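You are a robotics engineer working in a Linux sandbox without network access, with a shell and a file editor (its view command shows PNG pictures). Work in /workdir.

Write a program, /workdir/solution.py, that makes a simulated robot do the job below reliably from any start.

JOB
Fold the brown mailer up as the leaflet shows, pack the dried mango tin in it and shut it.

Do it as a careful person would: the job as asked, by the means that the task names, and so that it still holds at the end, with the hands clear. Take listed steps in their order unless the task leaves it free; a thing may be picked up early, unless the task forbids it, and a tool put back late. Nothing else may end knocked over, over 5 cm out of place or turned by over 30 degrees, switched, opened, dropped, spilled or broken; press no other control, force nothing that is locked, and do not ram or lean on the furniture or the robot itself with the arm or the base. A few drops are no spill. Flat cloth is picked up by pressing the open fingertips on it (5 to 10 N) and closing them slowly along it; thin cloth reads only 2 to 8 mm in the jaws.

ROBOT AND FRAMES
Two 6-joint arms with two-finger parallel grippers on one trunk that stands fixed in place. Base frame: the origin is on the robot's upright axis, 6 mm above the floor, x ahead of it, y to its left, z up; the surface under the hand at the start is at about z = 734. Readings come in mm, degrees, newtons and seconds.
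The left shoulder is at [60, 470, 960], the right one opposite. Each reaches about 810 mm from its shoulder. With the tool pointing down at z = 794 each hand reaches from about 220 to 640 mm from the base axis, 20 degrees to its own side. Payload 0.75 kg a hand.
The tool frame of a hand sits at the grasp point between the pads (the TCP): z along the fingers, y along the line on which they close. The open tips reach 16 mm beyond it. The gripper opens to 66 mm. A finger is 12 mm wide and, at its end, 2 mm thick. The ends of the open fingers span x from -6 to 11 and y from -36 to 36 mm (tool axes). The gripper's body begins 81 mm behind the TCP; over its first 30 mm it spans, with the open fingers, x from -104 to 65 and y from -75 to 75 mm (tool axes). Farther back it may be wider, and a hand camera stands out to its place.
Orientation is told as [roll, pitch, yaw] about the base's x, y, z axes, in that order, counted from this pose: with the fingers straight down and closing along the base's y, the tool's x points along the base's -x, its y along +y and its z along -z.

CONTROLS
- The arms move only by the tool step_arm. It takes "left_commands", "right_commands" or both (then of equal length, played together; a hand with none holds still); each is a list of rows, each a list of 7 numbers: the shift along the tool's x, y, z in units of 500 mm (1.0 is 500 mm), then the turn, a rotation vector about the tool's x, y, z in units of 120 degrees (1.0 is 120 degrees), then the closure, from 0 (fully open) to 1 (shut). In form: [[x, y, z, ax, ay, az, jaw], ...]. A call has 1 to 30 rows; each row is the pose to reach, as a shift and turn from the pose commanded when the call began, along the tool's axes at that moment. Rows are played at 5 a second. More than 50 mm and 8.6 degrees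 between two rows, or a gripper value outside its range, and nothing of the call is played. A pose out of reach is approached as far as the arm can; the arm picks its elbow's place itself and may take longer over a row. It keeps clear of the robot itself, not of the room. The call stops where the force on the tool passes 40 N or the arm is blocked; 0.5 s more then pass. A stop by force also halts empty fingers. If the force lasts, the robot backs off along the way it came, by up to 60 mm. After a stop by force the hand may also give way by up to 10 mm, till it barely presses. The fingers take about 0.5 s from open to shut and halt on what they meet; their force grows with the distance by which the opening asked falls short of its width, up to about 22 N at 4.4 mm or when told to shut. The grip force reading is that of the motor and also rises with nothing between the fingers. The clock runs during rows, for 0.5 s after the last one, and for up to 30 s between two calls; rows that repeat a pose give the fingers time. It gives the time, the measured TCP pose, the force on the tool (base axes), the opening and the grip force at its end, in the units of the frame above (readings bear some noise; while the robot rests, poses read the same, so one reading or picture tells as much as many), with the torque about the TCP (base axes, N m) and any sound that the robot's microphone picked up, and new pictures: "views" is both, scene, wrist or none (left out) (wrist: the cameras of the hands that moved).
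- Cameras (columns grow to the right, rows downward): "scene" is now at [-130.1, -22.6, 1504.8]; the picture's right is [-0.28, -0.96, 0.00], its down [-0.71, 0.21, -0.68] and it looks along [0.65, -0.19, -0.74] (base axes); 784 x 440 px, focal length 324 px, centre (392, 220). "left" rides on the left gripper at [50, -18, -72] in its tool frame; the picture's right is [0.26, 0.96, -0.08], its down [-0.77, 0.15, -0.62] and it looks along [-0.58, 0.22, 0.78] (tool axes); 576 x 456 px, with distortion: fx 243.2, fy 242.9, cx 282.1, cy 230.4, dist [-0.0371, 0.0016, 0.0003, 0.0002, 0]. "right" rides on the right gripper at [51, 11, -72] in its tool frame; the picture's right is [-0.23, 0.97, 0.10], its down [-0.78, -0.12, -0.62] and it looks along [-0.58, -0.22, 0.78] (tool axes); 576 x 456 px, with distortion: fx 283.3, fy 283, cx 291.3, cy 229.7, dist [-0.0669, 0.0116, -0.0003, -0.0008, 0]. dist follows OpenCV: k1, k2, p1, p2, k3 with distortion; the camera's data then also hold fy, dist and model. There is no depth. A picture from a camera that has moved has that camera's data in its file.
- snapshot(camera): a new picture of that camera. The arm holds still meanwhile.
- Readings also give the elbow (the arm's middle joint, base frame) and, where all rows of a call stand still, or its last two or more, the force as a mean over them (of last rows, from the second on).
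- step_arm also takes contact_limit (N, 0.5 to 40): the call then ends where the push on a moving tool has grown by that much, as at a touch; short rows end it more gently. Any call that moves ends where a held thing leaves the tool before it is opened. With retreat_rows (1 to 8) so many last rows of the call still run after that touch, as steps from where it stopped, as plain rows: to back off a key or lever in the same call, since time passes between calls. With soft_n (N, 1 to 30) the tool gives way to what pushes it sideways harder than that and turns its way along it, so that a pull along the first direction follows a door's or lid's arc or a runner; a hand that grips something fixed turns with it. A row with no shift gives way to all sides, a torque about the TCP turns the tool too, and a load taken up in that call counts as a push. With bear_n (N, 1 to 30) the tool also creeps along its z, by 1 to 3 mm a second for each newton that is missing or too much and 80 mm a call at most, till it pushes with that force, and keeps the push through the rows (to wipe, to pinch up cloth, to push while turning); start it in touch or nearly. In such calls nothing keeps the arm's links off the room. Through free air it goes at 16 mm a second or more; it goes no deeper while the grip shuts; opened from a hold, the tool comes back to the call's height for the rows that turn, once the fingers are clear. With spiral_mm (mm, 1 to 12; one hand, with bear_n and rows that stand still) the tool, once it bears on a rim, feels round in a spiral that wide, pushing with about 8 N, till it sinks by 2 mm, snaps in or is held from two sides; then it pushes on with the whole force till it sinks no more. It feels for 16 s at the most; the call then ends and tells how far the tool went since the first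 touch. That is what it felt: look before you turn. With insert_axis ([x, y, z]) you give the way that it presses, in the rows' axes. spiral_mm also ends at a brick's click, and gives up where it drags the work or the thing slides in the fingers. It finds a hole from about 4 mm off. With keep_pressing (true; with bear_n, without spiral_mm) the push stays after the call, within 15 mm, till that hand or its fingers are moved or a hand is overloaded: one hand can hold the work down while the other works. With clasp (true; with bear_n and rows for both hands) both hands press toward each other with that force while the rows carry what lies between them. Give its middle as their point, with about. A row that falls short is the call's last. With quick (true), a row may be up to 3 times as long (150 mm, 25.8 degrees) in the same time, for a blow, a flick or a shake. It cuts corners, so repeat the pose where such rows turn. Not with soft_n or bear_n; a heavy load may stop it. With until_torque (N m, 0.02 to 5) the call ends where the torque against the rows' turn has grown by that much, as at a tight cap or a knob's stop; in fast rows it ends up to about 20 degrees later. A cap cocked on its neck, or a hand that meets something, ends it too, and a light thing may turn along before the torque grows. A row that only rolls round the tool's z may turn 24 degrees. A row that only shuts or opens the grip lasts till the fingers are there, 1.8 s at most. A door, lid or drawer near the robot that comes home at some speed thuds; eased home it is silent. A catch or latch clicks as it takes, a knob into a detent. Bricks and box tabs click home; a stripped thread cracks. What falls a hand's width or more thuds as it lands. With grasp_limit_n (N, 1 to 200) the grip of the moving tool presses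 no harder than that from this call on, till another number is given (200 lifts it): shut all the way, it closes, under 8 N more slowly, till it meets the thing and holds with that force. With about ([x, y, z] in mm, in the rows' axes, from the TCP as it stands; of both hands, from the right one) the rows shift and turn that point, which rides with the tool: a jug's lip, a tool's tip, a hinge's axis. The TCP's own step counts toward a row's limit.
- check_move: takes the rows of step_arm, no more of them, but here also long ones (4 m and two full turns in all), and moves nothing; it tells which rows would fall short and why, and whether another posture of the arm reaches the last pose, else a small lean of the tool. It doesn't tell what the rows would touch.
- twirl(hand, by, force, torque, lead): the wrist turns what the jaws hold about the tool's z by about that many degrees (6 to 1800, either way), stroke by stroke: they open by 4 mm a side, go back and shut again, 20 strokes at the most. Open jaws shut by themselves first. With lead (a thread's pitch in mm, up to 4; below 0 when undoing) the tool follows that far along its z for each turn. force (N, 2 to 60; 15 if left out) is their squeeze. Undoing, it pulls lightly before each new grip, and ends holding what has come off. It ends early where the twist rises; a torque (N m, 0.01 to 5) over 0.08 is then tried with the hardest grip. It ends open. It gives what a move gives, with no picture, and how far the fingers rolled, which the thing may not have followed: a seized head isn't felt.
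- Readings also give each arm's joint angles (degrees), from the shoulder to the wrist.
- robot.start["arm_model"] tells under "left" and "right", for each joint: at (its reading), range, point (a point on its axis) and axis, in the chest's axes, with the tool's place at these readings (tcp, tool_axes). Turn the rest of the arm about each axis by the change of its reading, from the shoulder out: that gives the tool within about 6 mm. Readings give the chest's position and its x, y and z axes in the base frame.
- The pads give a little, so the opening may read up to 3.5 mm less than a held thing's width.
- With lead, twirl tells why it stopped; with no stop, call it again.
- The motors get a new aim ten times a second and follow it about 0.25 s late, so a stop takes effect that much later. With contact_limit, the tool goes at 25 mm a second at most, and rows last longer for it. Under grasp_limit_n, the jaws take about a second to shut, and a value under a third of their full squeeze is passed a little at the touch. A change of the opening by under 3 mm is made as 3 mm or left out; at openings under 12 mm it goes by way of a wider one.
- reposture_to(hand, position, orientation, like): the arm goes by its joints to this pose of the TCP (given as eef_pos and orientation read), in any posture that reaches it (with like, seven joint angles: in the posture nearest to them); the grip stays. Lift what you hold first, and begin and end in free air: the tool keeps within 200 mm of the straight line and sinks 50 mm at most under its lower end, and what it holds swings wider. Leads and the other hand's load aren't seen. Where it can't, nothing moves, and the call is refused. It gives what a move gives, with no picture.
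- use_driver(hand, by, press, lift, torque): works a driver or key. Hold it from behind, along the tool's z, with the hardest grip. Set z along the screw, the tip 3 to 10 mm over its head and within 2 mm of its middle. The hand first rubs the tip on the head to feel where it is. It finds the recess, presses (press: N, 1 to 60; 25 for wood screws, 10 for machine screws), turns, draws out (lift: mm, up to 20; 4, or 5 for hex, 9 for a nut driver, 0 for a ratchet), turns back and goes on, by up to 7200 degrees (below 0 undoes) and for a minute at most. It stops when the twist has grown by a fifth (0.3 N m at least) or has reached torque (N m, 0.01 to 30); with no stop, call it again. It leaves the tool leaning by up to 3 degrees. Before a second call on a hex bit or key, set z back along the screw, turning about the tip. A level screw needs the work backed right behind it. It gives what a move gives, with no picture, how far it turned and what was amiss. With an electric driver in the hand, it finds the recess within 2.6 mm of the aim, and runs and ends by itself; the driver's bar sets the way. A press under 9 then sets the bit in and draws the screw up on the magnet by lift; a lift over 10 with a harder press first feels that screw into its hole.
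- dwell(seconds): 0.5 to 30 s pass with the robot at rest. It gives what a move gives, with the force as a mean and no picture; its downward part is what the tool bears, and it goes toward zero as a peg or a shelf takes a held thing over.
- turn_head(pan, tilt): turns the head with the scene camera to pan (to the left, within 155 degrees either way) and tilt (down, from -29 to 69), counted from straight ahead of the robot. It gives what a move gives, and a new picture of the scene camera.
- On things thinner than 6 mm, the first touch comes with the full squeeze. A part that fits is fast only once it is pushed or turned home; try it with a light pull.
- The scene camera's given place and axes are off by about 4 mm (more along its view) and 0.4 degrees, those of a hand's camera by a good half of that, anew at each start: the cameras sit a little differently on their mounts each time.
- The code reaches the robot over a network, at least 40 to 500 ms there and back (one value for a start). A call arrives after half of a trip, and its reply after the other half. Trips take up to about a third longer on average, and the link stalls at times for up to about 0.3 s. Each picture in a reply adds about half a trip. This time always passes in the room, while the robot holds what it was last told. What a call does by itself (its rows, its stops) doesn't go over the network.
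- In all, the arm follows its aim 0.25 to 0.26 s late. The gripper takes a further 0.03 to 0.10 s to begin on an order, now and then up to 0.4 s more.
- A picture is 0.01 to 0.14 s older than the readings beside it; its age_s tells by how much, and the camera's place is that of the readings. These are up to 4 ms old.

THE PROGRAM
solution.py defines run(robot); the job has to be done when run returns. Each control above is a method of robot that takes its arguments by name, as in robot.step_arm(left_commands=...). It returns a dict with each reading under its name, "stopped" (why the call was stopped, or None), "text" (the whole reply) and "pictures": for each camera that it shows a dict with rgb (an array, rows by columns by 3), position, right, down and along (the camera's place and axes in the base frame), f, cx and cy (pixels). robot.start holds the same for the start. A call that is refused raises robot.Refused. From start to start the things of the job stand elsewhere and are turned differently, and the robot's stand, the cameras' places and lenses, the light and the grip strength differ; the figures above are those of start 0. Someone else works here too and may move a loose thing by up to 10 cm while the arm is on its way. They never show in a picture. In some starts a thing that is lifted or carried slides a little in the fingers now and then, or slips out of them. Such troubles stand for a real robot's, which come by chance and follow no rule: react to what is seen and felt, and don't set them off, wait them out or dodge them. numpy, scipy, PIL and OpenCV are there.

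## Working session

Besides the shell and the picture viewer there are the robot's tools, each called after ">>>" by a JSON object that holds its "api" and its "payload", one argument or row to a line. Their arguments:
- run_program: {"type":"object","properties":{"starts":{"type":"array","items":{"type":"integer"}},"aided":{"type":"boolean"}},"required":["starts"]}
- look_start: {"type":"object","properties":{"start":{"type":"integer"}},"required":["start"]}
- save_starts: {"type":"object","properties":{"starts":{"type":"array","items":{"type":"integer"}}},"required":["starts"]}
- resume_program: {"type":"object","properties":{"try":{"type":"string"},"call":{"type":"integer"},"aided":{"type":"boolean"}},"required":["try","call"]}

Start 0 reads:
time: 0.0
left_eef_pos: [419.4, 216.5, 976.1]
left_orientation: [0.5, 0.9, -0.2]
left_wrist_force: [-0.1, 0.6, -0.8]
left_torque: [0.02, 0.08, 0.01]
left_width: 66.0
left_grasp_force: 0.1
left_joint angles: [35.2, 17.7, 0.0, 82.3, 0.1, 81.1, 34.9]
left_elbow: [181.1, 385.1, 1228.0]
right_eef_pos: [336.0, -105.8, 1039.5]
right_orientation: [-0.7, 0.6, 0.2]
right_wrist_force: [-0.6, 0.4, 0.4]
right_torque: [-0.01, 0.01, 0.0]
right_width: 66.0
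right_grasp_force: 0.0
right_joint angles: [52.8, 20.5, 0.0, 65.8, 0.0, 94.7, 52.6]
right_elbow: [157.1, -342.0, 1220.1]
chest position: [0.1, 0.0, 959.9]
chest axes: [[1.0, 0.0, 0.0], [0.0, 1.0, 0.0], [0.0, 0.0, 1.0]]
head pan, tilt: [-16.4, 47.4]
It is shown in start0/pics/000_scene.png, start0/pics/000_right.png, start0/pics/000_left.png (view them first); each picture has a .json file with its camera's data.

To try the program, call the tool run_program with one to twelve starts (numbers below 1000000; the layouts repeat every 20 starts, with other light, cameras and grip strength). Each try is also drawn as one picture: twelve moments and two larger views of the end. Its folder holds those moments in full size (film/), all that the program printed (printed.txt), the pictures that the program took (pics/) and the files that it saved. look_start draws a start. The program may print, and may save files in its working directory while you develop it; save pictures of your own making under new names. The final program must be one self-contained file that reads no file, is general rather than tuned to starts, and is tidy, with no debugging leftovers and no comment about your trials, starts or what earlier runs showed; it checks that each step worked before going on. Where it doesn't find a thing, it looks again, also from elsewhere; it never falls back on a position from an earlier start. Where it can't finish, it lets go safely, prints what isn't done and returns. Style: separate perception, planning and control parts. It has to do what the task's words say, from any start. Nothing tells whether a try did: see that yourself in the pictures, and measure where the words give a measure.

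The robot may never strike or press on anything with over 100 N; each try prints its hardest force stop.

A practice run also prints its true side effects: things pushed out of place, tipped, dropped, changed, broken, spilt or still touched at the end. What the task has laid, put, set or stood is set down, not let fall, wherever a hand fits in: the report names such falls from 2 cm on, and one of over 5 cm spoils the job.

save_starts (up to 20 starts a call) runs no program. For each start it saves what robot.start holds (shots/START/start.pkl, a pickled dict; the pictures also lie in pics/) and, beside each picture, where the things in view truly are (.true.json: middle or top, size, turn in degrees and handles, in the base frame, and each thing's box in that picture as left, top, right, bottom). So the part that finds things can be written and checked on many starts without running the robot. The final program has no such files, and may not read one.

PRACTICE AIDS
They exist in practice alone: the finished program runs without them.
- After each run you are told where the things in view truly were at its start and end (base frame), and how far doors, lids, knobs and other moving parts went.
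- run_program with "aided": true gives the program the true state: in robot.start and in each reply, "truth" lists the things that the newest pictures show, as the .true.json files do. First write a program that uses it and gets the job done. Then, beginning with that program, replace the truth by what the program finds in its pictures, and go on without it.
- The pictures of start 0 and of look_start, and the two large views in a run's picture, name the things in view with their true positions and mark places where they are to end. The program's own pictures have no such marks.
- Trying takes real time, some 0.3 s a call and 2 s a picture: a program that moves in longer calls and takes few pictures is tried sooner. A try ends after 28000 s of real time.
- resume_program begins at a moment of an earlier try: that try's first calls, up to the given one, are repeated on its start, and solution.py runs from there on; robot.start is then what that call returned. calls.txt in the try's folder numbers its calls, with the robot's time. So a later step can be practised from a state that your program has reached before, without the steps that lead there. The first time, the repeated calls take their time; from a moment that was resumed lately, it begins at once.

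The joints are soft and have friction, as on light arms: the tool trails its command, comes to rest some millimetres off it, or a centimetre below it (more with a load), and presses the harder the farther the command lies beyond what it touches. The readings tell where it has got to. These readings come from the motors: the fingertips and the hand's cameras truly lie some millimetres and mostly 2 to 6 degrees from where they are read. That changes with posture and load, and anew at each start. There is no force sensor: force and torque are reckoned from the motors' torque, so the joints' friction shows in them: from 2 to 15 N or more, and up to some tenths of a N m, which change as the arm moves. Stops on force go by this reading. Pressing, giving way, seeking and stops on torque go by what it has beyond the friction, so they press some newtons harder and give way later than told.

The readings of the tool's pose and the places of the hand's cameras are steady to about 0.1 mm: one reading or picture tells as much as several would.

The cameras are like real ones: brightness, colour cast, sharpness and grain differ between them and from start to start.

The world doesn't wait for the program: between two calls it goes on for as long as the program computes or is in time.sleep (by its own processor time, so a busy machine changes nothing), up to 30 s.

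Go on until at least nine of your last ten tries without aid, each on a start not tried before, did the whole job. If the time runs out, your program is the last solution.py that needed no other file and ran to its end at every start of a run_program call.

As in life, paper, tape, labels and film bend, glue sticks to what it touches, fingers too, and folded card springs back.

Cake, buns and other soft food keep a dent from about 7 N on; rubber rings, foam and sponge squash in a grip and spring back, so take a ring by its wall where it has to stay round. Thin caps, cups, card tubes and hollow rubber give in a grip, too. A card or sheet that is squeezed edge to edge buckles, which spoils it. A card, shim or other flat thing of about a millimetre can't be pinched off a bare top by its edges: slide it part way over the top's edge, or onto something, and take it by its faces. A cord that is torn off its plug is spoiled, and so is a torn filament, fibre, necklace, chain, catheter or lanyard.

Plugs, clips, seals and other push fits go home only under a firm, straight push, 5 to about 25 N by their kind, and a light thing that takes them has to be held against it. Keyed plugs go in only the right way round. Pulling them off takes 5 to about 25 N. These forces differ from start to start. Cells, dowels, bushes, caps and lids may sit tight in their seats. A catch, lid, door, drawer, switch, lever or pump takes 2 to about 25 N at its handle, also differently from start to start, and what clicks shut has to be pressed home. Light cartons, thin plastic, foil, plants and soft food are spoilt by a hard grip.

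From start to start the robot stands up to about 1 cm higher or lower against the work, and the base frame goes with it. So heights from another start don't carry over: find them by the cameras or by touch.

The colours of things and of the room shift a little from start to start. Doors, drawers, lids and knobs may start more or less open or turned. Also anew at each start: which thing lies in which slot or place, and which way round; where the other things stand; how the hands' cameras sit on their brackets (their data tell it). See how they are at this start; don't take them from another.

```bash
cd /workdir && ls -laR . | head -60 && cat start0/pics/*.json; nproc; free -g
```

```text
.:
total 16
drwxr-xr-x  4 agent agent 4096 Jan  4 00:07 .
drwxr-xr-x 22 root  root  4096 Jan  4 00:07 ..
drwxr-xr-x  2 agent agent 4096 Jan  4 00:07 pics
drwxr-xr-x  3 agent agent 4096 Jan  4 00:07 start0

./pics:
total 8
drwxr-xr-x 2 agent agent 4096 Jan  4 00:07 .
drwxr-xr-x 4 agent agent 4096 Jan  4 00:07 ..

./start0:
total 12
drwxr-xr-x 3 agent agent 4096 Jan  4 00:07 .
drwxr-xr-x 4 agent agent 4096 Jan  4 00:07 ..
drwxr-xr-x 2 agent agent 4096 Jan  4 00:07 pics

./start0/pics:
total 1332
drwxr-xr-x 2 agent agent   4096 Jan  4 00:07 .
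drwxr-xr-x 3 agent agent   4096 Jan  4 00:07 ..
-rw-r--r-- 1 agent agent    273 Jan  1  1970 000_left.json
-rw-r--r-- 1 agent agent 363019 Jan  1  1970 000_left.png
-rw-r--r-- 1 agent agent    277 Jan  1  1970 000_right.json
-rw-r--r-- 1 agent agent 404168 Jan  1  1970 000_right.png
-rw-r--r-- 1 agent agent    196 Jan  1  1970 000_scene.json
-rw-r--r-- 1 agent agent 573317 Jan  1  1970 000_scene.png
{"position": [370.0, 197.8, 1048.9], "right": [-0.2551, 0.9622, 0.0955], "down": [0.783, 0.1477, 0.6041], "along": [0.5672, 0.2289, -0.7911], "f": 243.2, "cx": 282.1, "cy": 230.4, "fy": 242.9, "dist": [-0.0371, 0.0016, 0.0003, 0.0002, 0], "model": "radial", "age_s": 0.055}{"position": [284.3, -92.9, 1111.5], "right": [0.2261, 0.9673, -0.1147], "down": [0.7863, -0.1118, 0.6076], "along": [0.575, -0.2276, -0.7859], "f": 283.3, "cx": 291.3, "cy": 229.7, "fy": 283.0, "dist": [-0.0669, 0.0116, -0.0003, -0.0008, 0], "model": "radial", "age_s": 0.045}{"position": [-130.1, -22.6, 1504.8], "right": [-0.2823, -0.9593, 0.0], "down": [-0.7061, 0.2078, -0.677], "along": [0.6494, -0.1911, -0.736], "f": 323.6, "cx": 392.0, "cy": 220.0, "age_s": 0.051}2
               total        used        free      shared  buff/cache   available
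Mem:               3           0           3           0           0           3
Swap:              0           0           0
```

View /workdir/start0/pics/000_scene.png

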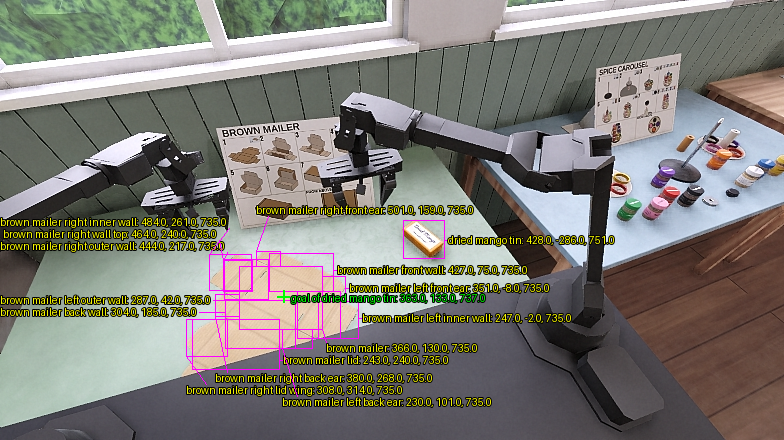

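View /workdir/start0/pics/000_right.png

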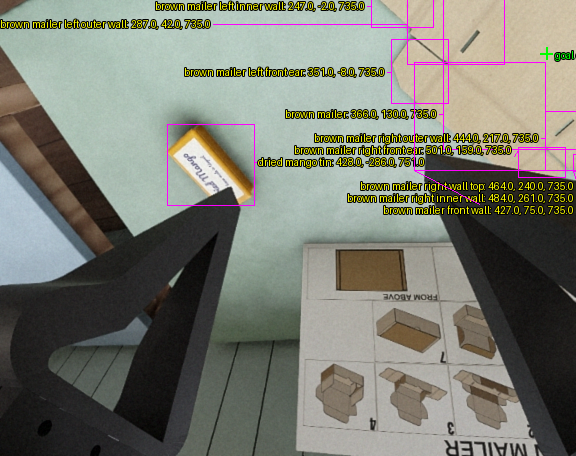

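View /workdir/start0/pics/000_left.png

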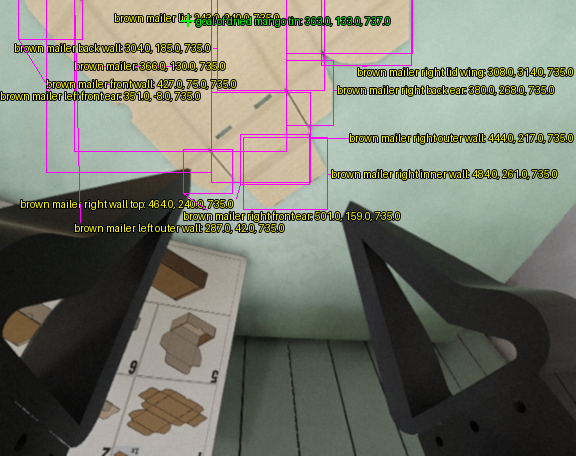

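>>> {"api": "save_starts", "payload": {
  "starts": [0,1,2,3,4,5,6,7,8,9,10,11,12,13,14,15,16,17,18,19]
}}

```text
shots/0: start.pkl, pics/000_scene.true.json, pics/000_right.true.json, pics/000_left.true.json
shots/1: start.pkl, pics/000_scene.true.json, pics/000_right.true.json, pics/000_left.true.json
shots/2: start.pkl, pics/000_scene.true.json, pics/000_right.true.json, pics/000_left.true.json
shots/3: start.pkl, pics/000_scene.true.json, pics/000_right.true.json, pics/000_left.true.json
shots/4: start.pkl, pics/000_scene.true.json, pics/000_right.true.json, pics/000_left.true.json
shots/5: start.pkl, pics/000_scene.true.json, pics/000_right.true.json, pics/000_left.true.json
shots/6: start.pkl, pics/000_scene.true.json, pics/000_right.true.json, pics/000_left.true.json
shots/7: start.pkl, pics/000_scene.true.json, pics/000_right.true.json, pics/000_left.true.json
shots/8: start.pkl, pics/000_scene.true.json, pics/000_right.true.json, pics/000_left.true.json
shots/9: start.pkl, pics/000_scene.true.json, pics/000_right.true.json, pics/000_left.true.json
shots/10: start.pkl, pics/000_scene.true.json, pics/000_right.true.json, pics/000_left.true.json
shots/11: start.pkl, pics/000_scene.true.json, pics/000_right.true.json, pics/000_left.true.json
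shots/12: start.pkl, pics/000_scene.true.json, pics/000_right.true.json, pics/000_left.true.json
shots/13: start.pkl, pics/000_scene.true.json, pics/000_right.true.json, pics/000_left.true.json
shots/14: start.pkl, pics/000_scene.true.json, pics/000_right.true.json, pics/000_left.true.json
shots/15: start.pkl, pics/000_scene.true.json, pics/000_right.true.json, pics/000_left.true.json
shots/16: start.pkl, pics/000_scene.true.json, pics/000_right.true.json, pics/000_left.true.json
shots/17: start.pkl, pics/000_scene.true.json, pics/000_right.true.json, pics/000_left.true.json
shots/18: start.pkl, pics/000_scene.true.json, pics/000_right.true.json, pics/000_left.true.json
shots/19: start.pkl, pics/000_scene.true.json, pics/000_right.true.json, pics/000_left.true.json
```

>>> {"api": "look_start", "payload": {
  "start": 1
}}

```text
time: 0.0
left_eef_pos: [335.9, 448.8, 998.1]
left_orientation: [0.2, 0.8, 0.0]
left_wrist_force: [0.5, -0.3, -0.4]
left_torque: [0.02, -0.04, 0.01]
left_width: 66.1
left_grasp_force: 0.0
left_joint angles: [4.5, -13.6, 0.0, 116.7, -0.1, 77.8, 4.4]
left_elbow: [46.9, 471.0, 1265.9]
right_eef_pos: [288.4, 6.9, 1048.4]
right_orientation: [-0.8, 0.5, 0.3]
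right_wrist_force: [-0.6, -0.1, -0.3]
right_torque: [0.02, 0.0, 0.0]
right_width: 66.1
right_grasp_force: 0.0
right_joint angles: [64.4, 48.0, 0.0, 16.0, 0.1, 117.0, 64.1]
right_elbow: [173.9, -233.0, 1116.7]
chest position: [0.1, -0.0, 959.9]
chest axes: [[1.0, 0.0, 0.0], [0.0, 1.0, 0.0], [0.0, 0.0, 1.0]]
head pan, tilt: [37.0, 54.4]
pictures: runs/002_start1/pics/000_scene.png, runs/002_start1/pics/000_right.png, runs/002_start1/pics/000_left.png
```

```bash
cd /workdir && ls -R shots/0 runs; cat shots/0/pics/000_scene.true.json; python3 -c "
import pickle
d=pickle.load(open('shots/0/start.pkl','rb'))
for k,v in d.items():
    if k=='pictures':
        for c,p in v.items(): print(c,{a:(b if a!='rgb' else b.shape) for a,b in p.items()})
    else: print(k,v)
"; python3 -c "import matplotlib; print(matplotlib.__version__)"; python3 -c "import mujoco"; pip list 2>/dev/null
```

```text
runs:
002_start1

runs/002_start1:
pics

runs/002_start1/pics:
000_left.json
000_left.png
000_right.json
000_right.png
000_scene.json
000_scene.png

shots/0:
pics
start.pkl

shots/0/pics:
000_left.json
000_left.png
000_left.true.json
000_right.json
000_right.png
000_right.true.json
000_scene.json
000_scene.png
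000_scene.true.json
{"time_s": 0.0, "things": [{"name": "brown mailer", "centre": [366.0, 130.0, 735.0], "size": [181.0, 113.0, 3.0], "yaw": 48.0, "tilt": 0, "foot_top_z": [734.0, 737.0], "box": [239, 266, 322, 329]}, {"name": "dried mango tin", "centre": [428.0, -286.0, 751.0], "size": [120.0, 56.0, 34.0], "yaw": -156.0, "tilt": 0, "foot_top_z": [734.0, 768.0], "box": [403, 220, 444, 258]}, {"name": "brown mailer inside", "top": [363.0, 133.0, 737.0], "size": [137.0, 86.0], "yaw": 48.0}, {"name": "brown mailer right outer wall", "centre": [444.0, 217.0, 735.0], "moves": "turns", "axis": [0.74, -0.67, 0.0], "pivot": [426.0, 197.0, 735.0], "now": -0.0, "shut_open": [90.0, 0.0], "box": [224, 259, 268, 299]}, {"name": "brown mailer right wall top", "centre": [464.0, 240.0, 735.0], "moves": "turns", "axis": [0.74, -0.67, 0.0], "pivot": [462.0, 237.0, 735.0], "now": 0.0, "shut_open": [90.0, 0.0], "box": [223, 260, 252, 291]}, {"name": "brown mailer right back ear", "centre": [380.0, 268.0, 735.0], "handles": [[396.0, 280.0, 735.0]], "moves": "turns", "axis": [0.74, -0.67, 0.0], "pivot": [362.0, 251.0, 735.0], "now": 0.0, "shut_open": [90.0, 0.0], "box": [215, 294, 239, 316]}, {"name": "brown mailer right inner wall", "centre": [484.0, 261.0, 735.0], "handles": [[496.0, 275.0, 735.0]], "moves": "turns", "axis": [0.74, -0.67, 0.0], "pivot": [466.0, 242.0, 735.0], "now": 0.0, "shut_open": [90.0, 0.0], "box": [209, 254, 251, 290]}, {"name": "brown mailer right front ear", "centre": [501.0, 159.0, 735.0], "handles": [[511.0, 176.0, 735.0]], "moves": "turns", "axis": [0.74, -0.67, 0.0], "pivot": [486.0, 139.0, 735.0], "now": -0.0, "shut_open": [90.0, 0.0], "box": [256, 251, 280, 266]}, {"name": "brown mailer back wall", "centre": [304.0, 185.0, 735.0], "moves": "turns", "axis": [0.67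, 0.74, 0.0], "pivot": [323.0, 168.0, 735.0], "now": -0.0, "shut_open": [90.0, 0.0], "box": [225, 300, 295, 348]}, {"name": "brown mailer front wall", "centre": [427.0, 75.0, 735.0], "moves": "turns", "axis": [-0.67, -0.74, 0.0], "pivot": [408.0, 92.0, 735.0], "now": 0.0, "shut_open": [90.0, 0.0], "box": [269, 253, 333, 291]}, {"name": "brown mailer right lid wing", "centre": [308.0, 314.0, 735.0], "handles": [[310.0, 335.0, 735.0]], "moves": "turns", "axis": [0.74, -0.67, 0.0], "pivot": [298.0, 298.0, 735.0], "now": 0.0, "shut_open": [90.0, 0.0], "box": [186, 319, 227, 356]}, {"name": "brown mailer lid", "centre": [243.0, 240.0, 735.0], "moves": "turns", "axis": [0.67, 0.74, 0.0], "pivot": [284.0, 203.0, 735.0], "now": -0.0, "shut_open": [90.0, 0.0], "box": [192, 319, 279, 369]}, {"name": "brown mailer left front ear", "centre": [351.0, -8.0, 735.0], "handles": [[335.0, -20.0, 735.0]], "moves": "turns", "axis": [-0.74, 0.67, 0.0], "pivot": [369.0, 9.0, 735.0], "now": -0.0, "shut_open": [90.0, 0.0], "box": [322, 276, 345, 297]}, {"name": "brown mailer left outer wall", "centre": [287.0, 42.0, 735.0], "moves": "turns", "axis": [-0.74, 0.67, 0.0], "pivot": [305.0, 62.0, 735.0], "now": -0.0, "shut_open": [90.0, 0.0], "box": [297, 291, 340, 338]}, {"name": "brown mailer left back ear", "centre": [230.0, 101.0, 735.0], "handles": [[220.0, 84.0, 735.0]], "moves": "turns", "axis": [-0.74, 0.67, 0.0], "pivot": [245.0, 121.0, 735.0], "now": 0.0, "shut_open": [90.0, 0.0], "box": [282, 329, 312, 348]}, {"name": "brown mailer left inner wall", "centre": [247.0, -2.0, 735.0], "handles": [[235.0, -15.0, 735.0]], "moves": "turns", "axis": [-0.74, 0.67, 0.0], "pivot": [265.0, 18.0, 735.0], "now": 0.0, "shut_open": [90.0, 0.0], "box": [318, 301, 358, 338]}]}stopped None
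text time: 0.0
left_eef_pos: [419.4, 216.5, 976.1]
left_orientation: [0.5, 0.9, -0.2]
left_wrist_force: [-0.1, 0.6, -0.8]
left_torque: [0.02, 0.08, 0.01]
left_width: 66.0
left_grasp_force: 0.1
left_joint angles: [35.2, 17.7, 0.0, 82.3, 0.1, 81.1, 34.9]
left_elbow: [181.1, 385.1, 1228.0]
right_eef_pos: [336.0, -105.8, 1039.5]
right_orientation: [-0.7, 0.6, 0.2]
right_wrist_force: [-0.6, 0.4, 0.4]
right_torque: [-0.01, 0.01, 0.0]
right_width: 66.0
right_grasp_force: 0.0
right_joint angles: [52.8, 20.5, 0.0, 65.8, 0.0, 94.7, 52.6]
right_elbow: [157.1, -342.0, 1220.1]
chest position: [0.1, 0.0, 959.9]
chest axes: [[1.0, 0.0, 0.0], [0.0, 1.0, 0.0], [0.0, 0.0, 1.0]]
head pan, tilt: [-16.4, 47.4]
time 0.0
left_eef_pos [419.4, 216.5, 976.1]
left_orientation [0.5, 0.9, -0.2]
left_wrist_force [-0.1, 0.6, -0.8]
left_torque [0.02, 0.08, 0.01]
left_width 66.0
left_grasp_force 0.1
left_joint angles [35.2, 17.7, 0.0, 82.3, 0.1, 81.1, 34.9]
left_elbow [181.1, 385.1, 1228.0]
right_eef_pos [336.0, -105.8, 1039.5]
right_orientation [-0.7, 0.6, 0.2]
right_wrist_force [-0.6, 0.4, 0.4]
right_torque [-0.01, 0.01, 0.0]
right_width 66.0
right_grasp_force 0.0
right_joint angles [52.8, 20.5, 0.0, 65.8, 0.0, 94.7, 52.6]
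right_elbow [157.1, -342.0, 1220.1]
chest position [0.1, 0.0, 959.9]
chest axes [[1.0, 0.0, 0.0], [0.0, 1.0, 0.0], [0.0, 0.0, 1.0]]
head pan, tilt [-16.4, 47.4]
scene {'position': array([-130.1,  -22.6, 1504.8]), 'right': array([-0.2823, -0.9593,  0.    ]), 'down': array([-0.7061,  0.2078, -0.677 ]), 'along': array([ 0.6494, -0.1911, -0.736 ]), 'f': 323.6, 'cx': 392.0, 'cy': 220.0, 'age_s': 0.051, 'rgb': (440, 784, 3)}
right {'position': array([ 284.3,  -92.9, 1111.5]), 'right': array([ 0.2261,  0.9673, -0.1147]), 'down': array([ 0.7863, -0.1118,  0.6076]), 'along': array([ 0.575 , -0.2276, -0.7859]), 'f': 283.3, 'cx': 291.3, 'cy': 229.7, 'fy': 283.0, 'dist': array([-0.0669,  0.0116, -0.0003, -0.0008,  0.    ]), 'model': 'radial', 'age_s': 0.045, 'rgb': (456, 576, 3)}
left {'position': array([ 370. ,  197.8, 1048.9]), 'right': array([-0.2551,  0.9622,  0.0955]), 'down': array([0.783 , 0.1477, 0.6041]), 'along': array([ 0.5672,  0.2289, -0.7911]), 'f': 243.2, 'cx': 282.1, 'cy': 230.4, 'fy': 242.9, 'dist': array([-0.0371,  0.0016,  0.0003,  0.0002,  0.    ]), 'model': 'radial', 'age_s': 0.055, 'rgb': (456, 576, 3)}
arm_model {'left': {'at': [35.15, 17.68, 0.0, 82.27, 0.11, 81.08, 34.93], 'range': [[-175.0, 175.0], [-104.0, 70.0], [0.0, 0.0], [2.0, 178.0], [-175.0, 175.0], [-105.0, 126.0], [-175.0, 175.0]], 'point': [[60.0, 470.0, -48.1], [60.0, 470.0, 0.0], [60.0, 470.0, 0.0], [180.9, 384.9, 267.7], [342.0, 271.5, 233.2], [422.5, 214.7, 215.9], [420.8, 215.7, 111.2]], 'axis': [[0.0, 0.0, -1.0], [0.5757, 0.8176, 0.0], [0.0, 0.0, 0.0], [0.5757, 0.8176, 0.0], [-0.8053, 0.5671, 0.1728], [0.5755, 0.8178, -0.0019], [0.0158, -0.0088, 0.9998]], 'slides': [False, False, False, False, False, False, False], 'tcp': [419.4, 216.5, 16.2], 'tool_axes': [[-0.9999, 0.0028, 0.0151], [0.0029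, 1.0, 0.0087], [-0.015, 0.0088, -0.9998]]}, 'right': {'at': [52.85, 20.53, 0.0, 65.77, 0.03, 94.67, 52.56], 'range': [[-175.0, 175.0], [-104.0, 70.0], [0.0, 0.0], [2.0, 178.0], [-175.0, 175.0], [-105.0, 126.0], [-175.0, 175.0]], 'point': [[60.0, -470.0, -48.0], [60.0, -470.0, 0.0], [60.0, -470.0, 0.0], [157.2, -341.7, 260.1], [277.7, -182.6, 273.0], [338.0, -103.1, 279.5], [336.9, -104.5, 174.7]], 'axis': [[0.0, 0.0, 1.0], [-0.797, 0.6039, 0.0], [0.0, 0.0, 0.0], [-0.797, 0.6039, 0.0], [0.6027, 0.7954, 0.0646], [-0.7971, 0.6039, 0.0006], [-0.0106, -0.013, -0.9999]], 'slides': [False, False, False, False, False, False, False], 'tcp': [336.0, -105.7, 79.7], 'tool_axes': [[-0.9999, -0.0043, 0.0099], [-0.0044, 0.9999, -0.013], [-0.0098, -0.013, -0.9999]]}}Traceback (most recent call last):
  File "<string>", line 1, in <module>
    import matplotlib; print(matplotlib.__version__)
    ^^^^^^^^^^^^^^^^^
ModuleNotFoundError: No module named 'matplotlib'
```

View /workdir/runs/002_start1/pics/000_scene.png

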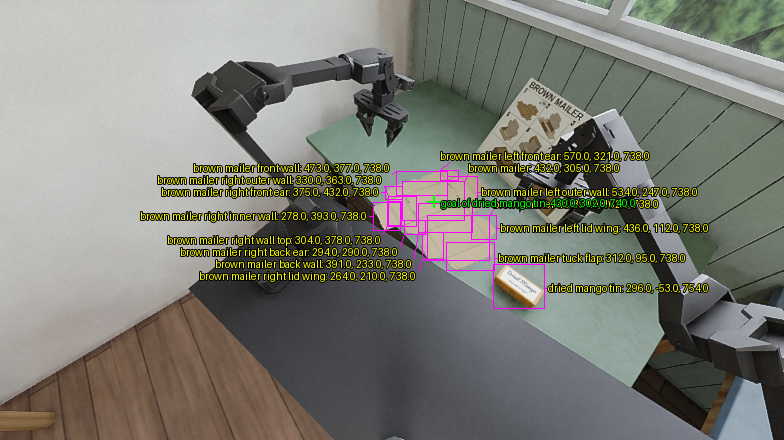

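```bash
cd /workdir && python3 -c "
import json,pickle,glob
import numpy as np, cv2
for s in range(20):
    T={}
    for c in ['scene','left','right']:
        for t in json.load(open(f'shots/{s}/pics/000_{c}.true.json'))['things']: T[t['name']]=t
    m=T.get('brown mailer'); t=T.get('dried mango tin'); i=T.get('brown mailer inside')
    d=pickle.load(open(f'shots/{s}/start.pkl','rb'))
    print(s, m and (m['centre'],m['size'],m['yaw']), t and (t['centre'],t['size'],t['yaw']), i and i['size'], d['head pan, tilt'], [k for k in T if 'mailer' not in k and 'mango' not in k], len(T))
ims=[cv2.imread(f'shots/{s}/pics/000_scene.png') for s in range(20)]
for k in range(5):
    cv2.imwrite(f'/tmp/m{k}.png',np.vstack([np.hstack(ims[4*k:4*k+2]),np.hstack(ims[4*k+2:4*k+4])]))
"; python3 --version; python3 -c "
import numpy,scipy,cv2,PIL;print(numpy.__version__,scipy.__version__,cv2.__version__,PIL.__version__)"; which gcc g++ cc
```

```text
0 ([366.0, 130.0, 735.0], [181.0, 113.0, 3.0], 48.0) ([428.0, -286.0, 751.0], [120.0, 56.0, 34.0], -156.0) [137.0, 86.0] [-16.4, 47.4] [] 16
1 ([432.0, 305.0, 738.0], [181.0, 113.0, 3.0], 150.0) ([296.0, -53.0, 754.0], [120.0, 56.0, 34.0], -97.0) [137.0, 86.0] [37.0, 54.4] [] 16
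2 ([327.0, 132.0, 751.0], [181.0, 113.0, 3.0], -92.0) ([304.0, -140.0, 766.0], [120.0, 56.0, 34.0], 36.0) [137.0, 86.0] [14.6, 50.1] [] 16
3 ([368.0, 124.0, 740.0], [181.0, 113.0, 3.0], 42.0) ([508.0, -125.0, 756.0], [120.0, 56.0, 34.0], -83.0) [137.0, 86.0] [-20.4, 66.6] [] 16
4 ([394.0, -13.0, 743.0], [181.0, 113.0, 3.0], -46.0) ([306.0, -250.0, 759.0], [120.0, 56.0, 34.0], 32.0) [137.0, 86.0] [7.6, 46.6] [] 16
5 ([377.0, 143.0, 748.0], [181.0, 113.0, 3.0], -20.0) ([458.0, -100.0, 763.0], [120.0, 56.0, 34.0], -47.0) [137.0, 86.0] [-2.8, 48.0] [] 16
6 ([338.0, 115.0, 746.0], [181.0, 113.0, 3.0], -112.0) ([489.0, -259.0, 761.0], [120.0, 56.0, 34.0], 120.0) [137.0, 86.0] [-12.1, 44.7] [] 16
7 ([455.0, -21.0, 737.0], [181.0, 113.0, 3.0], -146.0) ([403.0, -338.0, 752.0], [120.0, 56.0, 34.0], -154.0) [137.0, 86.0] [-21.8, 61.7] [] 16
8 ([463.0, 144.0, 750.0], [181.0, 113.0, 3.0], -26.0) ([391.0, -71.0, 765.0], [120.0, 56.0, 34.0], 117.0) [137.0, 86.0] [-11.2, 43.6] ['leaflet'] 16
9 ([458.0, 161.0, 732.0], [181.0, 113.0, 3.0], -170.0) ([356.0, -139.0, 747.0], [120.0, 56.0, 34.0], 133.0) [137.0, 86.0] [3.1, 49.1] [] 16
10 ([342.0, 121.0, 733.0], [181.0, 113.0, 3.0], -132.0) ([503.0, -149.0, 748.0], [120.0, 56.0, 34.0], -138.0) [137.0, 86.0] [14.7, 49.3] [] 16
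11 ([310.0, 228.0, 749.0], [181.0, 113.0, 3.0], -70.0) ([278.0, 7.0, 765.0], [120.0, 56.0, 34.0], 145.0) [137.0, 86.0] [6.2, 52.2] [] 16
12 ([441.0, 385.0, 740.0], [181.0, 113.0, 3.0], 156.0) ([364.0, -64.0, 756.0], [120.0, 56.0, 34.0], 153.0) [137.0, 86.0] [23.0, 54.9] [] 16
13 ([352.0, 132.0, 749.0], [181.0, 113.0, 3.0], -65.0) ([464.0, -266.0, 765.0], [120.0, 56.0, 34.0], 21.0) [137.0, 86.0] [-1.5, 59.7] [] 16
14 ([317.0, 125.0, 744.0], [181.0, 113.0, 3.0], -65.0) ([522.0, -57.0, 759.0], [120.0, 56.0, 34.0], 14.0) [137.0, 86.0] [-7.8, 49.1] ['oregano jar', 'nutmeg jar', 'large carousel tray'] 16
15 ([342.0, 79.0, 731.0], [181.0, 113.0, 3.0], -13.0) ([394.0, -135.0, 747.0], [120.0, 56.0, 34.0], -85.0) [137.0, 86.0] [18.2, 68.8] [] 16
16 ([302.0, 56.0, 744.0], [181.0, 113.0, 3.0], -64.0) ([521.0, -90.0, 759.0], [120.0, 56.0, 34.0], -39.0) [137.0, 86.0] [-3.9, 58.8] [] 16
17 ([270.0, 326.0, 742.0], [181.0, 113.0, 3.0], -120.0) ([234.0, -58.0, 758.0], [120.0, 56.0, 34.0], -24.0) [137.0, 86.0] [13.5, 65.7] ['oregano jar'] 16
18 ([350.0, 138.0, 739.0], [181.0, 113.0, 3.0], 52.0) ([417.0, -92.0, 755.0], [120.0, 56.0, 34.0], 171.0) [137.0, 86.0] [-13.4, 51.0] [] 16
19 ([380.0, 24.0, 747.0], [181.0, 113.0, 3.0], -120.0) ([444.0, -235.0, 762.0], [120.0, 56.0, 34.0], 61.0) [137.0, 86.0] [-31.3, 60.4] [] 16
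Python 3.13.15
2.3.5 1.16.1 4.12.0 12.3.0which: no gcc in (/usr/local/sbin:/usr/local/bin:/usr/sbin:/usr/bin:/sbin:/bin)
which: no g++ in (/usr/local/sbin:/usr/local/bin:/usr/sbin:/usr/bin:/sbin:/bin)
which: no cc in (/usr/local/sbin:/usr/local/bin:/usr/sbin:/usr/bin:/sbin:/bin)
```

View /tmp/m0.png

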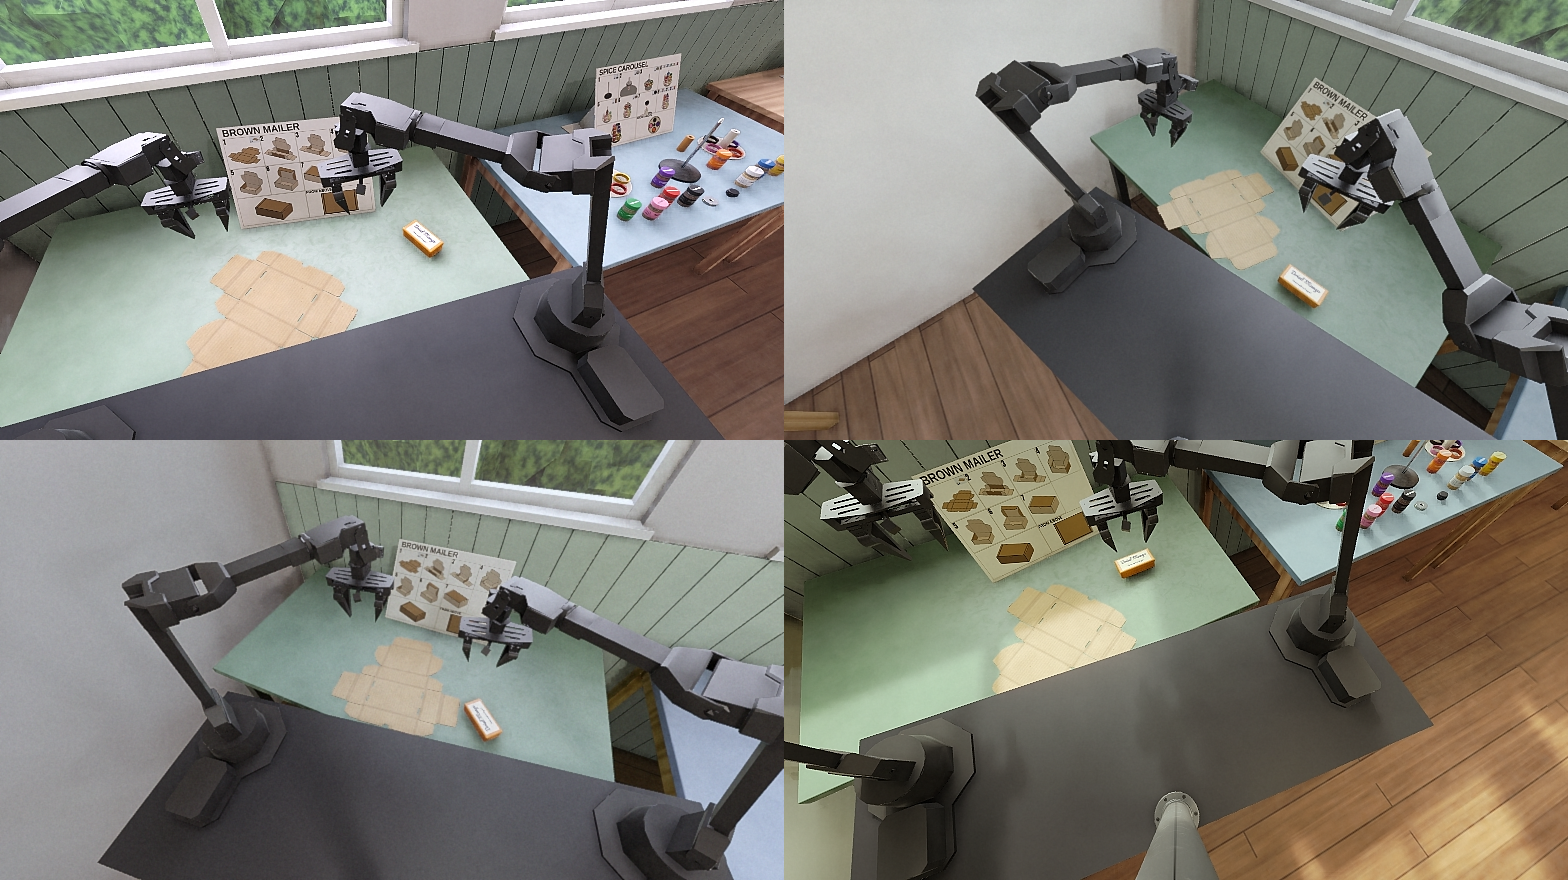

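```bash
cd /workdir && cat > /tmp/top.py <<'E'
import pickle,json,numpy as np,cv2
def top(p,z,x0=0,x1=900,y0=-600,y1=800,s=0.3):
    xs=np.arange(x1,x0,-1/s); ys=np.arange(y1,y0,-1/s)
    X,Y=np.meshgrid(xs,ys,indexing='ij')
    P=np.stack([X,Y,np.full_like(X,z)],-1)-p['position']
    a=P@p['along']; u=P@p['right']/a*p['f']+p['cx']; v=P@p['down']/a*p['f']+p['cy']
    return cv2.remap(p['rgb'][...,::-1].copy(),u.astype('f4'),v.astype('f4'),cv2.INTER_LINEAR)
ims=[]
for s in range(20):
    d=pickle.load(open(f'shots/{s}/start.pkl','rb'))
    T={t['name']:t for t in json.load(open(f'shots/{s}/pics/000_scene.true.json'))['things']}
    im=top(d['pictures']['scene'],T['brown mailer']['centre'][2]); cv2.putText(im,str(s),(5,260),0,0.8,(0,0,255),2)
    ims.append(im)
cv2.imwrite('/tmp/tops.png',np.vstack([np.hstack(ims[4*k:4*k+4]) for k in range(5)]))
E
python3 /tmp/top.py
```

```text
(no output)
```

View /tmp/tops.png

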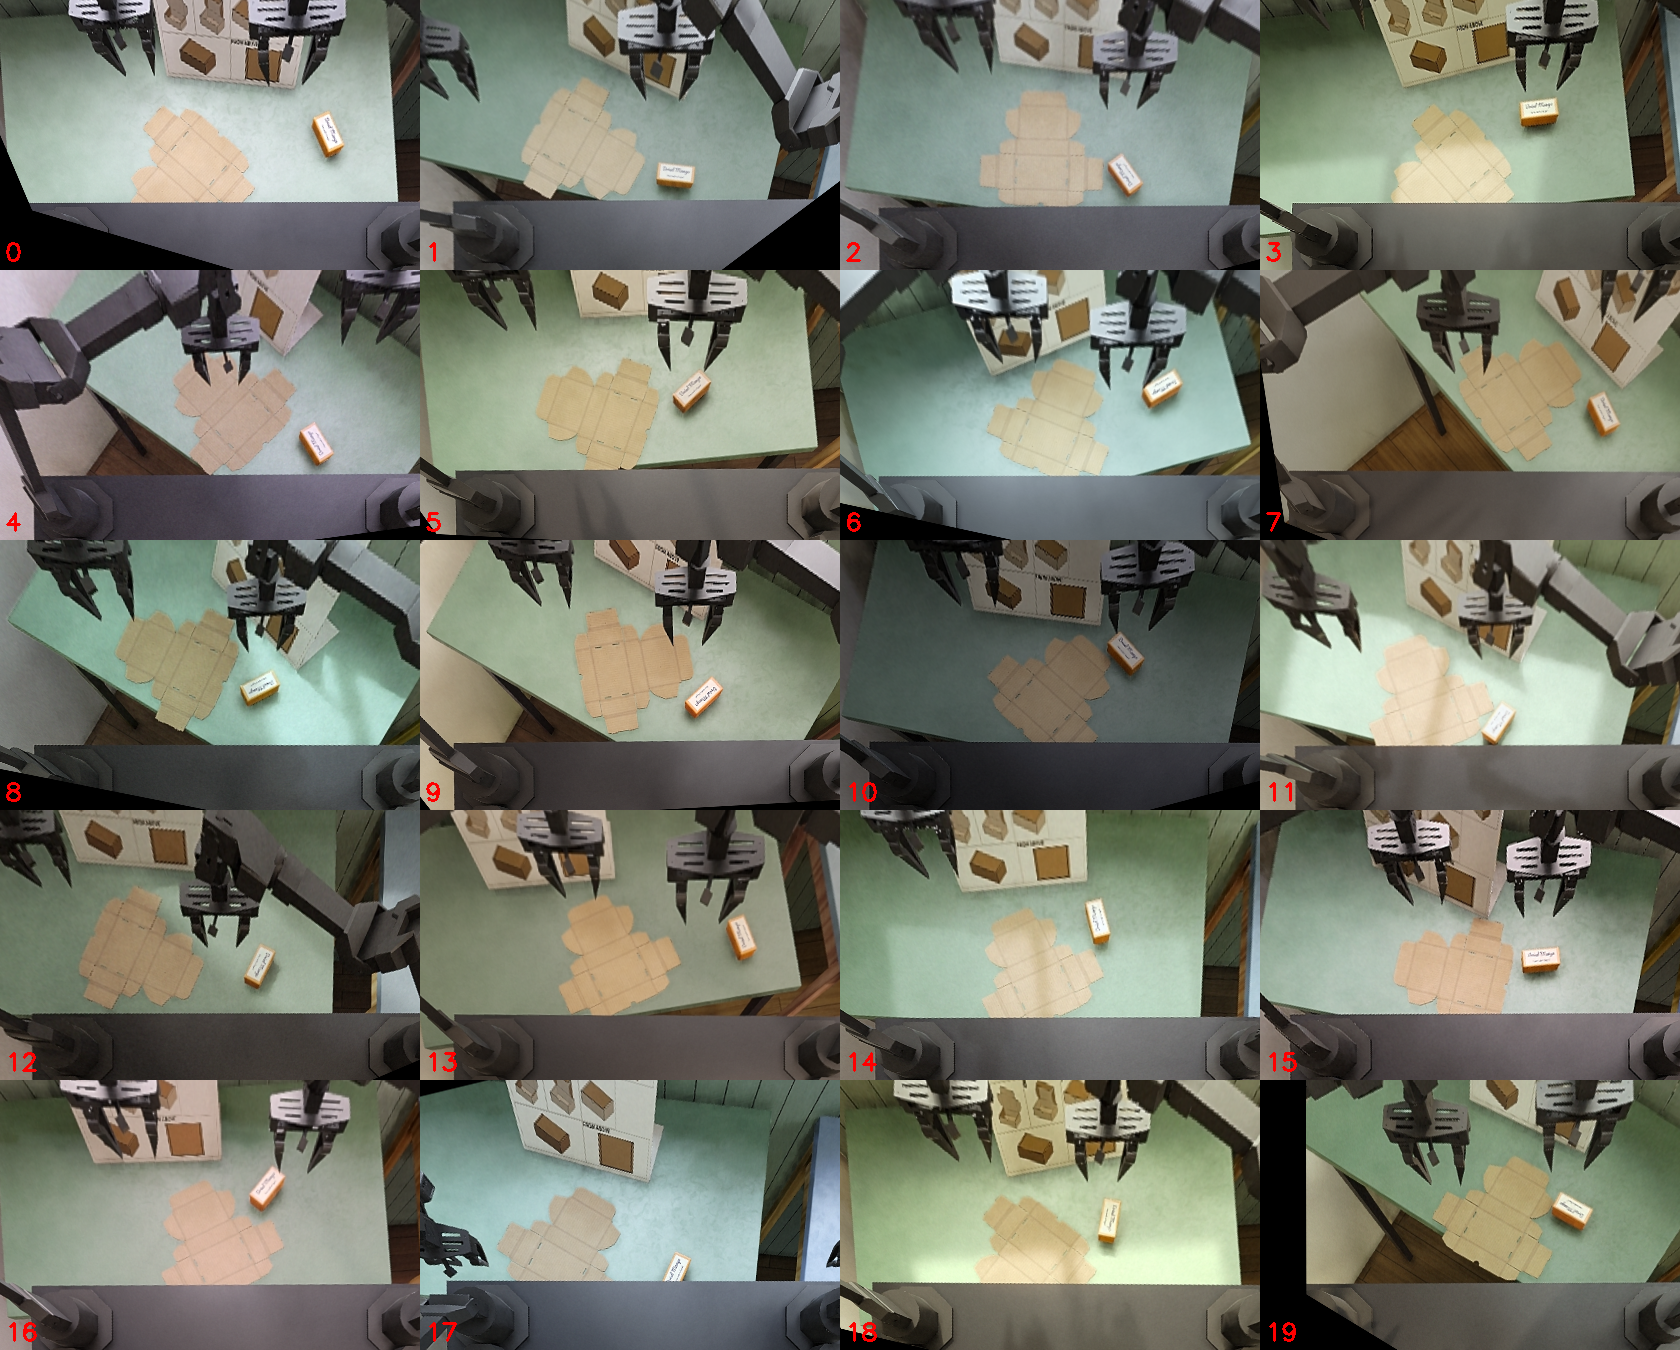

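```bash
mkdir -p /workdir/dev && cd /workdir && cat > dev/base0.py <<'E'
import numpy as np, cv2, json, pickle, time
from scipy.spatial.transform import Rotation as Rot
R0=np.diag([-1.,1,-1])
def rpy2R(o): return Rot.from_euler('xyz',o,degrees=True).as_matrix()@R0
def R2rpy(R): return Rot.from_matrix(R@R0).as_euler('xyz',degrees=True)
class Bot:
    def __init__(s,robot):
        s.r=robot; s.last=robot.start
        s.cmd={h:s.pose(h) for h in('left','right')}
        s.jaw={h:1-s.last[h+'_width']/66 for h in s.cmd}
        s.jaw={h:float(np.clip(v,0,1)) for h,v in s.jaw.items()}
    def pose(s,h): return np.array(s.last[h+'_eef_pos'],float),rpy2R(s.last[h+'_orientation'])
    def go(s,step=40,astep=8,hold=0,**kw):
        tg={h:kw.pop(h) for h in('left','right') if h in kw}
        n=1
        for h,(p,R,j) in tg.items():
            p0,Ra=s.cmd[h]
            n=max(n,int(np.ceil(np.linalg.norm(np.array(p)-p0)/step)),int(np.ceil(np.degrees(Rot.from_matrix(Ra.T@R).magnitude())/astep)))
        P={}
        for h,(p,R,j) in tg.items():
            p0,Ra=s.cmd[h]; rv=Rot.from_matrix(Ra.T@R).as_rotvec()
            P[h]=[(p0+(np.array(p)-p0)*k/n,Ra@Rot.from_rotvec(rv*k/n).as_matrix(),j) for k in range(1,n+1)]
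            P[h]+=[P[h][-1]]*hold
        n+=hold
        for a in range(0,n,30):
            args={}
            for h in P:
                p0,Ra=s.cmd[h]
                args[h+'_commands']=[[*map(float,Ra.T@(p-p0)/500),*map(float,np.degrees(Rot.from_matrix(Ra.T@R).as_rotvec())/120),float(j)] for p,R,j in P[h][a:a+30]]
                s.cmd[h]=P[h][a:a+30][-1][:2]; s.jaw[h]=P[h][-1][2]
            k=dict(kw)
            if a+30<n: k.pop('views',None)
            s.last=s.r.step_arm(**args,**k)
            if s.last['stopped']: print('STOP',s.last['stopped']); break
        return s.last
E
cat dev/base0.py > solution.py; cat >> solution.py <<'E'
def run(robot):
    b=Bot(robot)
    print([a for a in dir(robot) if not a.startswith('_')])
    r=b.go(left=([330,420,1000],rpy2R([0,0,0]),0),right=([520,-60,900],rpy2R([0,-30,15]),0),views='both')
    print(r['text']); print(r.keys())
    r=b.go(right=([590,-20,900],rpy2R([0,-45,25]),0),views='wrist')
    r=b.go(right=([590,20,900],rpy2R([0,-45,35]),0),views='wrist')
    r=b.go(right=([590,-100,900],rpy2R([0,-45,15]),0),views='wrist')
    r=b.go(right=([560,-30,830],rpy2R([0,-45,25]),0),views='wrist')
    print(r['text'])
    r=b.go(right=([330,-300,1000],rpy2R([0,0,0]),0))
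    r=b.go(left=([380,130,930],rpy2R([0,15,-45]),0),views='both')
    print(r['text'])
    r=b.go(left=([330,150,850],rpy2R([0,10,-45]),0),views='wrist')
    r=b.go(left=([480,200,800],rpy2R([0,0,-45]),0),views='wrist')
    r=b.go(left=([480,60,800],rpy2R([0,0,-45]),1),views='both')
    print(r['text'])
    print(json.dumps(r['truth']))
E
```

```text
(no output)
```

>>> {"api": "run_program", "payload": {
  "starts": [0],
  "aided": true
}}

```text
start 0: the program ran to its end; ended at 20 s after 10 calls; force stops 0; side effects: none; picture: runs/003_start0/film.png
truly, at the start (base frame, mm): brown mailer middle [366.0, 130.0, 735.0], turned 48.0 degrees; dried mango tin middle [428.0, -286.0, 751.0], turned -156.0 degrees; brown mailer inside top [363.0, 133.0, 737.0], turned 48.0 degrees; brown mailer right outer wall middle [444.0, 217.0, 735.0], turned to -0.0 degrees (shut 90.0, open 0.0); brown mailer right wall top middle [464.0, 240.0, 735.0], turned to 0.0 degrees (shut 90.0, open 0.0); brown mailer right back ear middle [380.0, 268.0, 735.0], turned to 0.0 degrees (shut 90.0, open 0.0); brown mailer right inner wall middle [484.0, 261.0, 735.0], turned to 0.0 degrees (shut 90.0, open 0.0); brown mailer right front ear middle [501.0, 159.0, 735.0], turned to -0.0 degrees (shut 90.0, open 0.0); brown mailer back wall middle [304.0, 185.0, 735.0], turned to -0.0 degrees (shut 90.0, open 0.0); brown mailer front wall middle [427.0, 75.0, 735.0], turned to 0.0 degrees (shut 90.0, open 0.0); brown mailer right lid wing middle [308.0, 314.0, 735.0], turned to 0.0 degrees (shut 90.0, open 0.0); brown mailer lid middle [243.0, 240.0, 735.0], turned to -0.0 degrees (shut 90.0, open 0.0); brown mailer left front ear middle [351.0, -8.0, 735.0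], turned to -0.0 degrees (shut 90.0, open 0.0); brown mailer left outer wall middle [287.0, 42.0, 735.0], turned to -0.0 degrees (shut 90.0, open 0.0); brown mailer left back ear middle [230.0, 101.0, 735.0], turned to 0.0 degrees (shut 90.0, open 0.0); brown mailer left inner wall middle [247.0, -2.0, 735.0], turned to 0.0 degrees (shut 90.0, open 0.0)
truly, at the end (base frame, mm): brown mailer middle [366.0, 130.0, 735.0], turned 48.0 degrees; dried mango tin middle [428.0, -286.0, 751.0], turned -156.0 degrees; brown mailer inside top [363.0, 133.0, 737.0], turned 48.0 degrees; brown mailer front wall middle [427.0, 75.0, 735.0], turned to 0.0 degrees (shut 90.0, open 0.0); brown mailer right front ear middle [501.0, 159.0, 735.0], turned to -0.0 degrees (shut 90.0, open 0.0); brown mailer left front ear middle [351.0, -8.0, 735.0], turned to -0.0 degrees (shut 90.0, open 0.0); brown mailer right outer wall middle [444.0, 217.0, 735.0], turned to -0.0 degrees (shut 90.0, open 0.0); brown mailer right wall top middle [464.0, 240.0, 735.0], turned to 0.0 degrees (shut 90.0, open 0.0); brown mailer left outer wall middle [287.0, 42.0, 735.0], turned to -0.0 degrees (shut 90.0, open 0.0); brown mailer right inner wall middle [484.0, 261.0, 735.0], turned to 0.0 degrees (shut 90.0, open 0.0); leaflet middle [707.0, 14.0, 866.0], turned -96.0 degrees; brown mailer back wall middle [304.0, 185.0, 735.0], turned to -0.0 degrees (shut 90.0, open 0.0); brown mailer left wall top middle [267.0, 20.0, 735.0], turned to 0.0 degrees (shut 90.0, open 0.0); brown mailer right back ear middle [380.0, 268.0, 735.0], turned to 0.0 degrees (shut 90.0, open 0.0); brown mailer left inner wall middle [247.0, -2.0, 735.0], turned to 0.0 degrees (shut 90.0, open 0.0); brown mailer left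 back ear middle [230.0, 101.0, 735.0], turned to 0.0 degrees (shut 90.0, open 0.0)
truly, parts that move: brown mailer right outer wall turns from 90 (shut) to 0 (open) degrees: -0 at the start, -0 to -0 on the way, -0 at the end; brown mailer right wall top turns from 90 (shut) to 0 (open) degrees: 0 at the start, 0 to 0 on the way, 0 at the end; brown mailer right back ear turns from 90 (shut) to 0 (open) degrees: 0 at the start, 0 to 0 on the way, 0 at the end; brown mailer right inner wall turns from 90 (shut) to 0 (open) degrees: 0 at the start, 0 to 0 on the way, 0 at the end; brown mailer right front ear turns from 90 (shut) to 0 (open) degrees: -0 at the start, -0 to -0 on the way, -0 at the end; brown mailer back wall turns from 90 (shut) to 0 (open) degrees: -0 at the start, -0 to -0 on the way, -0 at the end; brown mailer front wall turns from 90 (shut) to 0 (open) degrees: 0 at the start, 0 to 0 on the way, 0 at the end; brown mailer right lid wing turns from 90 (shut) to 0 (open) degrees: 0 at the start, 0 to 0 on the way, 0 at the end
[408.0, 92.0, 735.0], "now": 0.0, "shut_open": [90.0, 0.0]}, {"name": "brown mailer right front ear", "centre": [501.0, 159.0, 735.0], "handles": [[511.0, 176.0, 735.0]], "moves": "turns", "axis": [0.74, -0.67, 0.0], "pivot": [486.0, 139.0, 735.0], "now": -0.0, "shut_open": [90.0, 0.0]}, {"name": "brown mailer left front ear", "centre": [351.0, -8.0, 735.0], "handles": [[335.0, -20.0, 735.0]], "moves": "turns", "axis": [-0.74, 0.67, 0.0], "pivot": [369.0, 9.0, 735.0], "now": -0.0, "shut_open": [90.0, 0.0]}, {"name": "brown mailer right outer wall", "centre": [444.0, 217.0, 735.0], "moves": "turns", "axis": [0.74, -0.67, 0.0], "pivot": [426.0, 197.0, 735.0], "now": -0.0, "shut_open": [90.0, 0.0]}, {"name": "brown mailer right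 wall top", "centre": [464.0, 240.0, 735.0], "moves": "turns", "axis": [0.74, -0.67, 0.0], "pivot": [462.0, 237.0, 735.0], "now": 0.0, "shut_open": [90.0, 0.0]}, {"name": "brown mailer left outer wall", "centre": [287.0, 42.0, 735.0], "moves": "turns", "axis": [-0.74, 0.67, 0.0], "pivot": [305.0, 62.0, 735.0], "now": -0.0, "shut_open": [90.0, 0.0]}, {"name": "brown mailer right inner wall", "centre": [484.0, 261.0, 735.0], "handles": [[496.0, 275.0, 735.0]], "moves": "turns", "axis": [0.74, -0.67, 0.0], "pivot": [466.0, 242.0, 735.0], "now": 0.0, "shut_open": [90.0, 0.0]}, {"name": "brown mailer back wall", "centre": [304.0, 185.0, 735.0], "moves": "turns", "axis": [0.67, 0.74, 0.0], "pivot": [323.0, 168.0, 735.0], "now": -0.0, "shut_open": [90.0, 0.0]}, {"name": "leaflet", "centre": [707.0, 14.0, 866.0], "size": [420.0, 193.0, 265.0], "yaw": -96.0, "tilt": 0, "foot_top_z": [734.0, 999.0]}, {"name": "brown mailer left wall top", "centre": [267.0, 20.0, 735.0], "moves": "turns", "axis": [-0.74, 0.67, 0.0], "pivot": [269.0, 23.0, 735.0], "now": 0.0, "shut_open": [90.0, 0.0]}, {"name": "brown mailer right back ear", "centre": [380.0, 268.0, 735.0], "handles": [[396.0, 280.0, 735.0]], "moves": "turns", "axis": [0.74, -0.67, 0.0], "pivot": [362.0, 251.0, 735.0], "now": 0.0, "shut_open": [90.0, 0.0]}, {"name": "brown mailer left inner wall", "centre": [247.0, -2.0, 735.0], "handles": [[235.0, -15.0, 735.0]], "moves": "turns", "axis": [-0.74, 0.67, 0.0], "pivot": [265.0, 18.0, 735.0], "now": 0.0, "shut_open": [90.0, 0.0]}, {"name": "brown mailer left back ear", "centre": [230.0, 101.0, 735.0], "handles": [[220.0, 84.0, 735.0]], "moves": "turns", "axis": [-0.74, 0.67, 0.0], "pivot": [245.0, 121.0, 735.0], "now": 0.0, "shut_open": [90.0, 0.0]}]
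```

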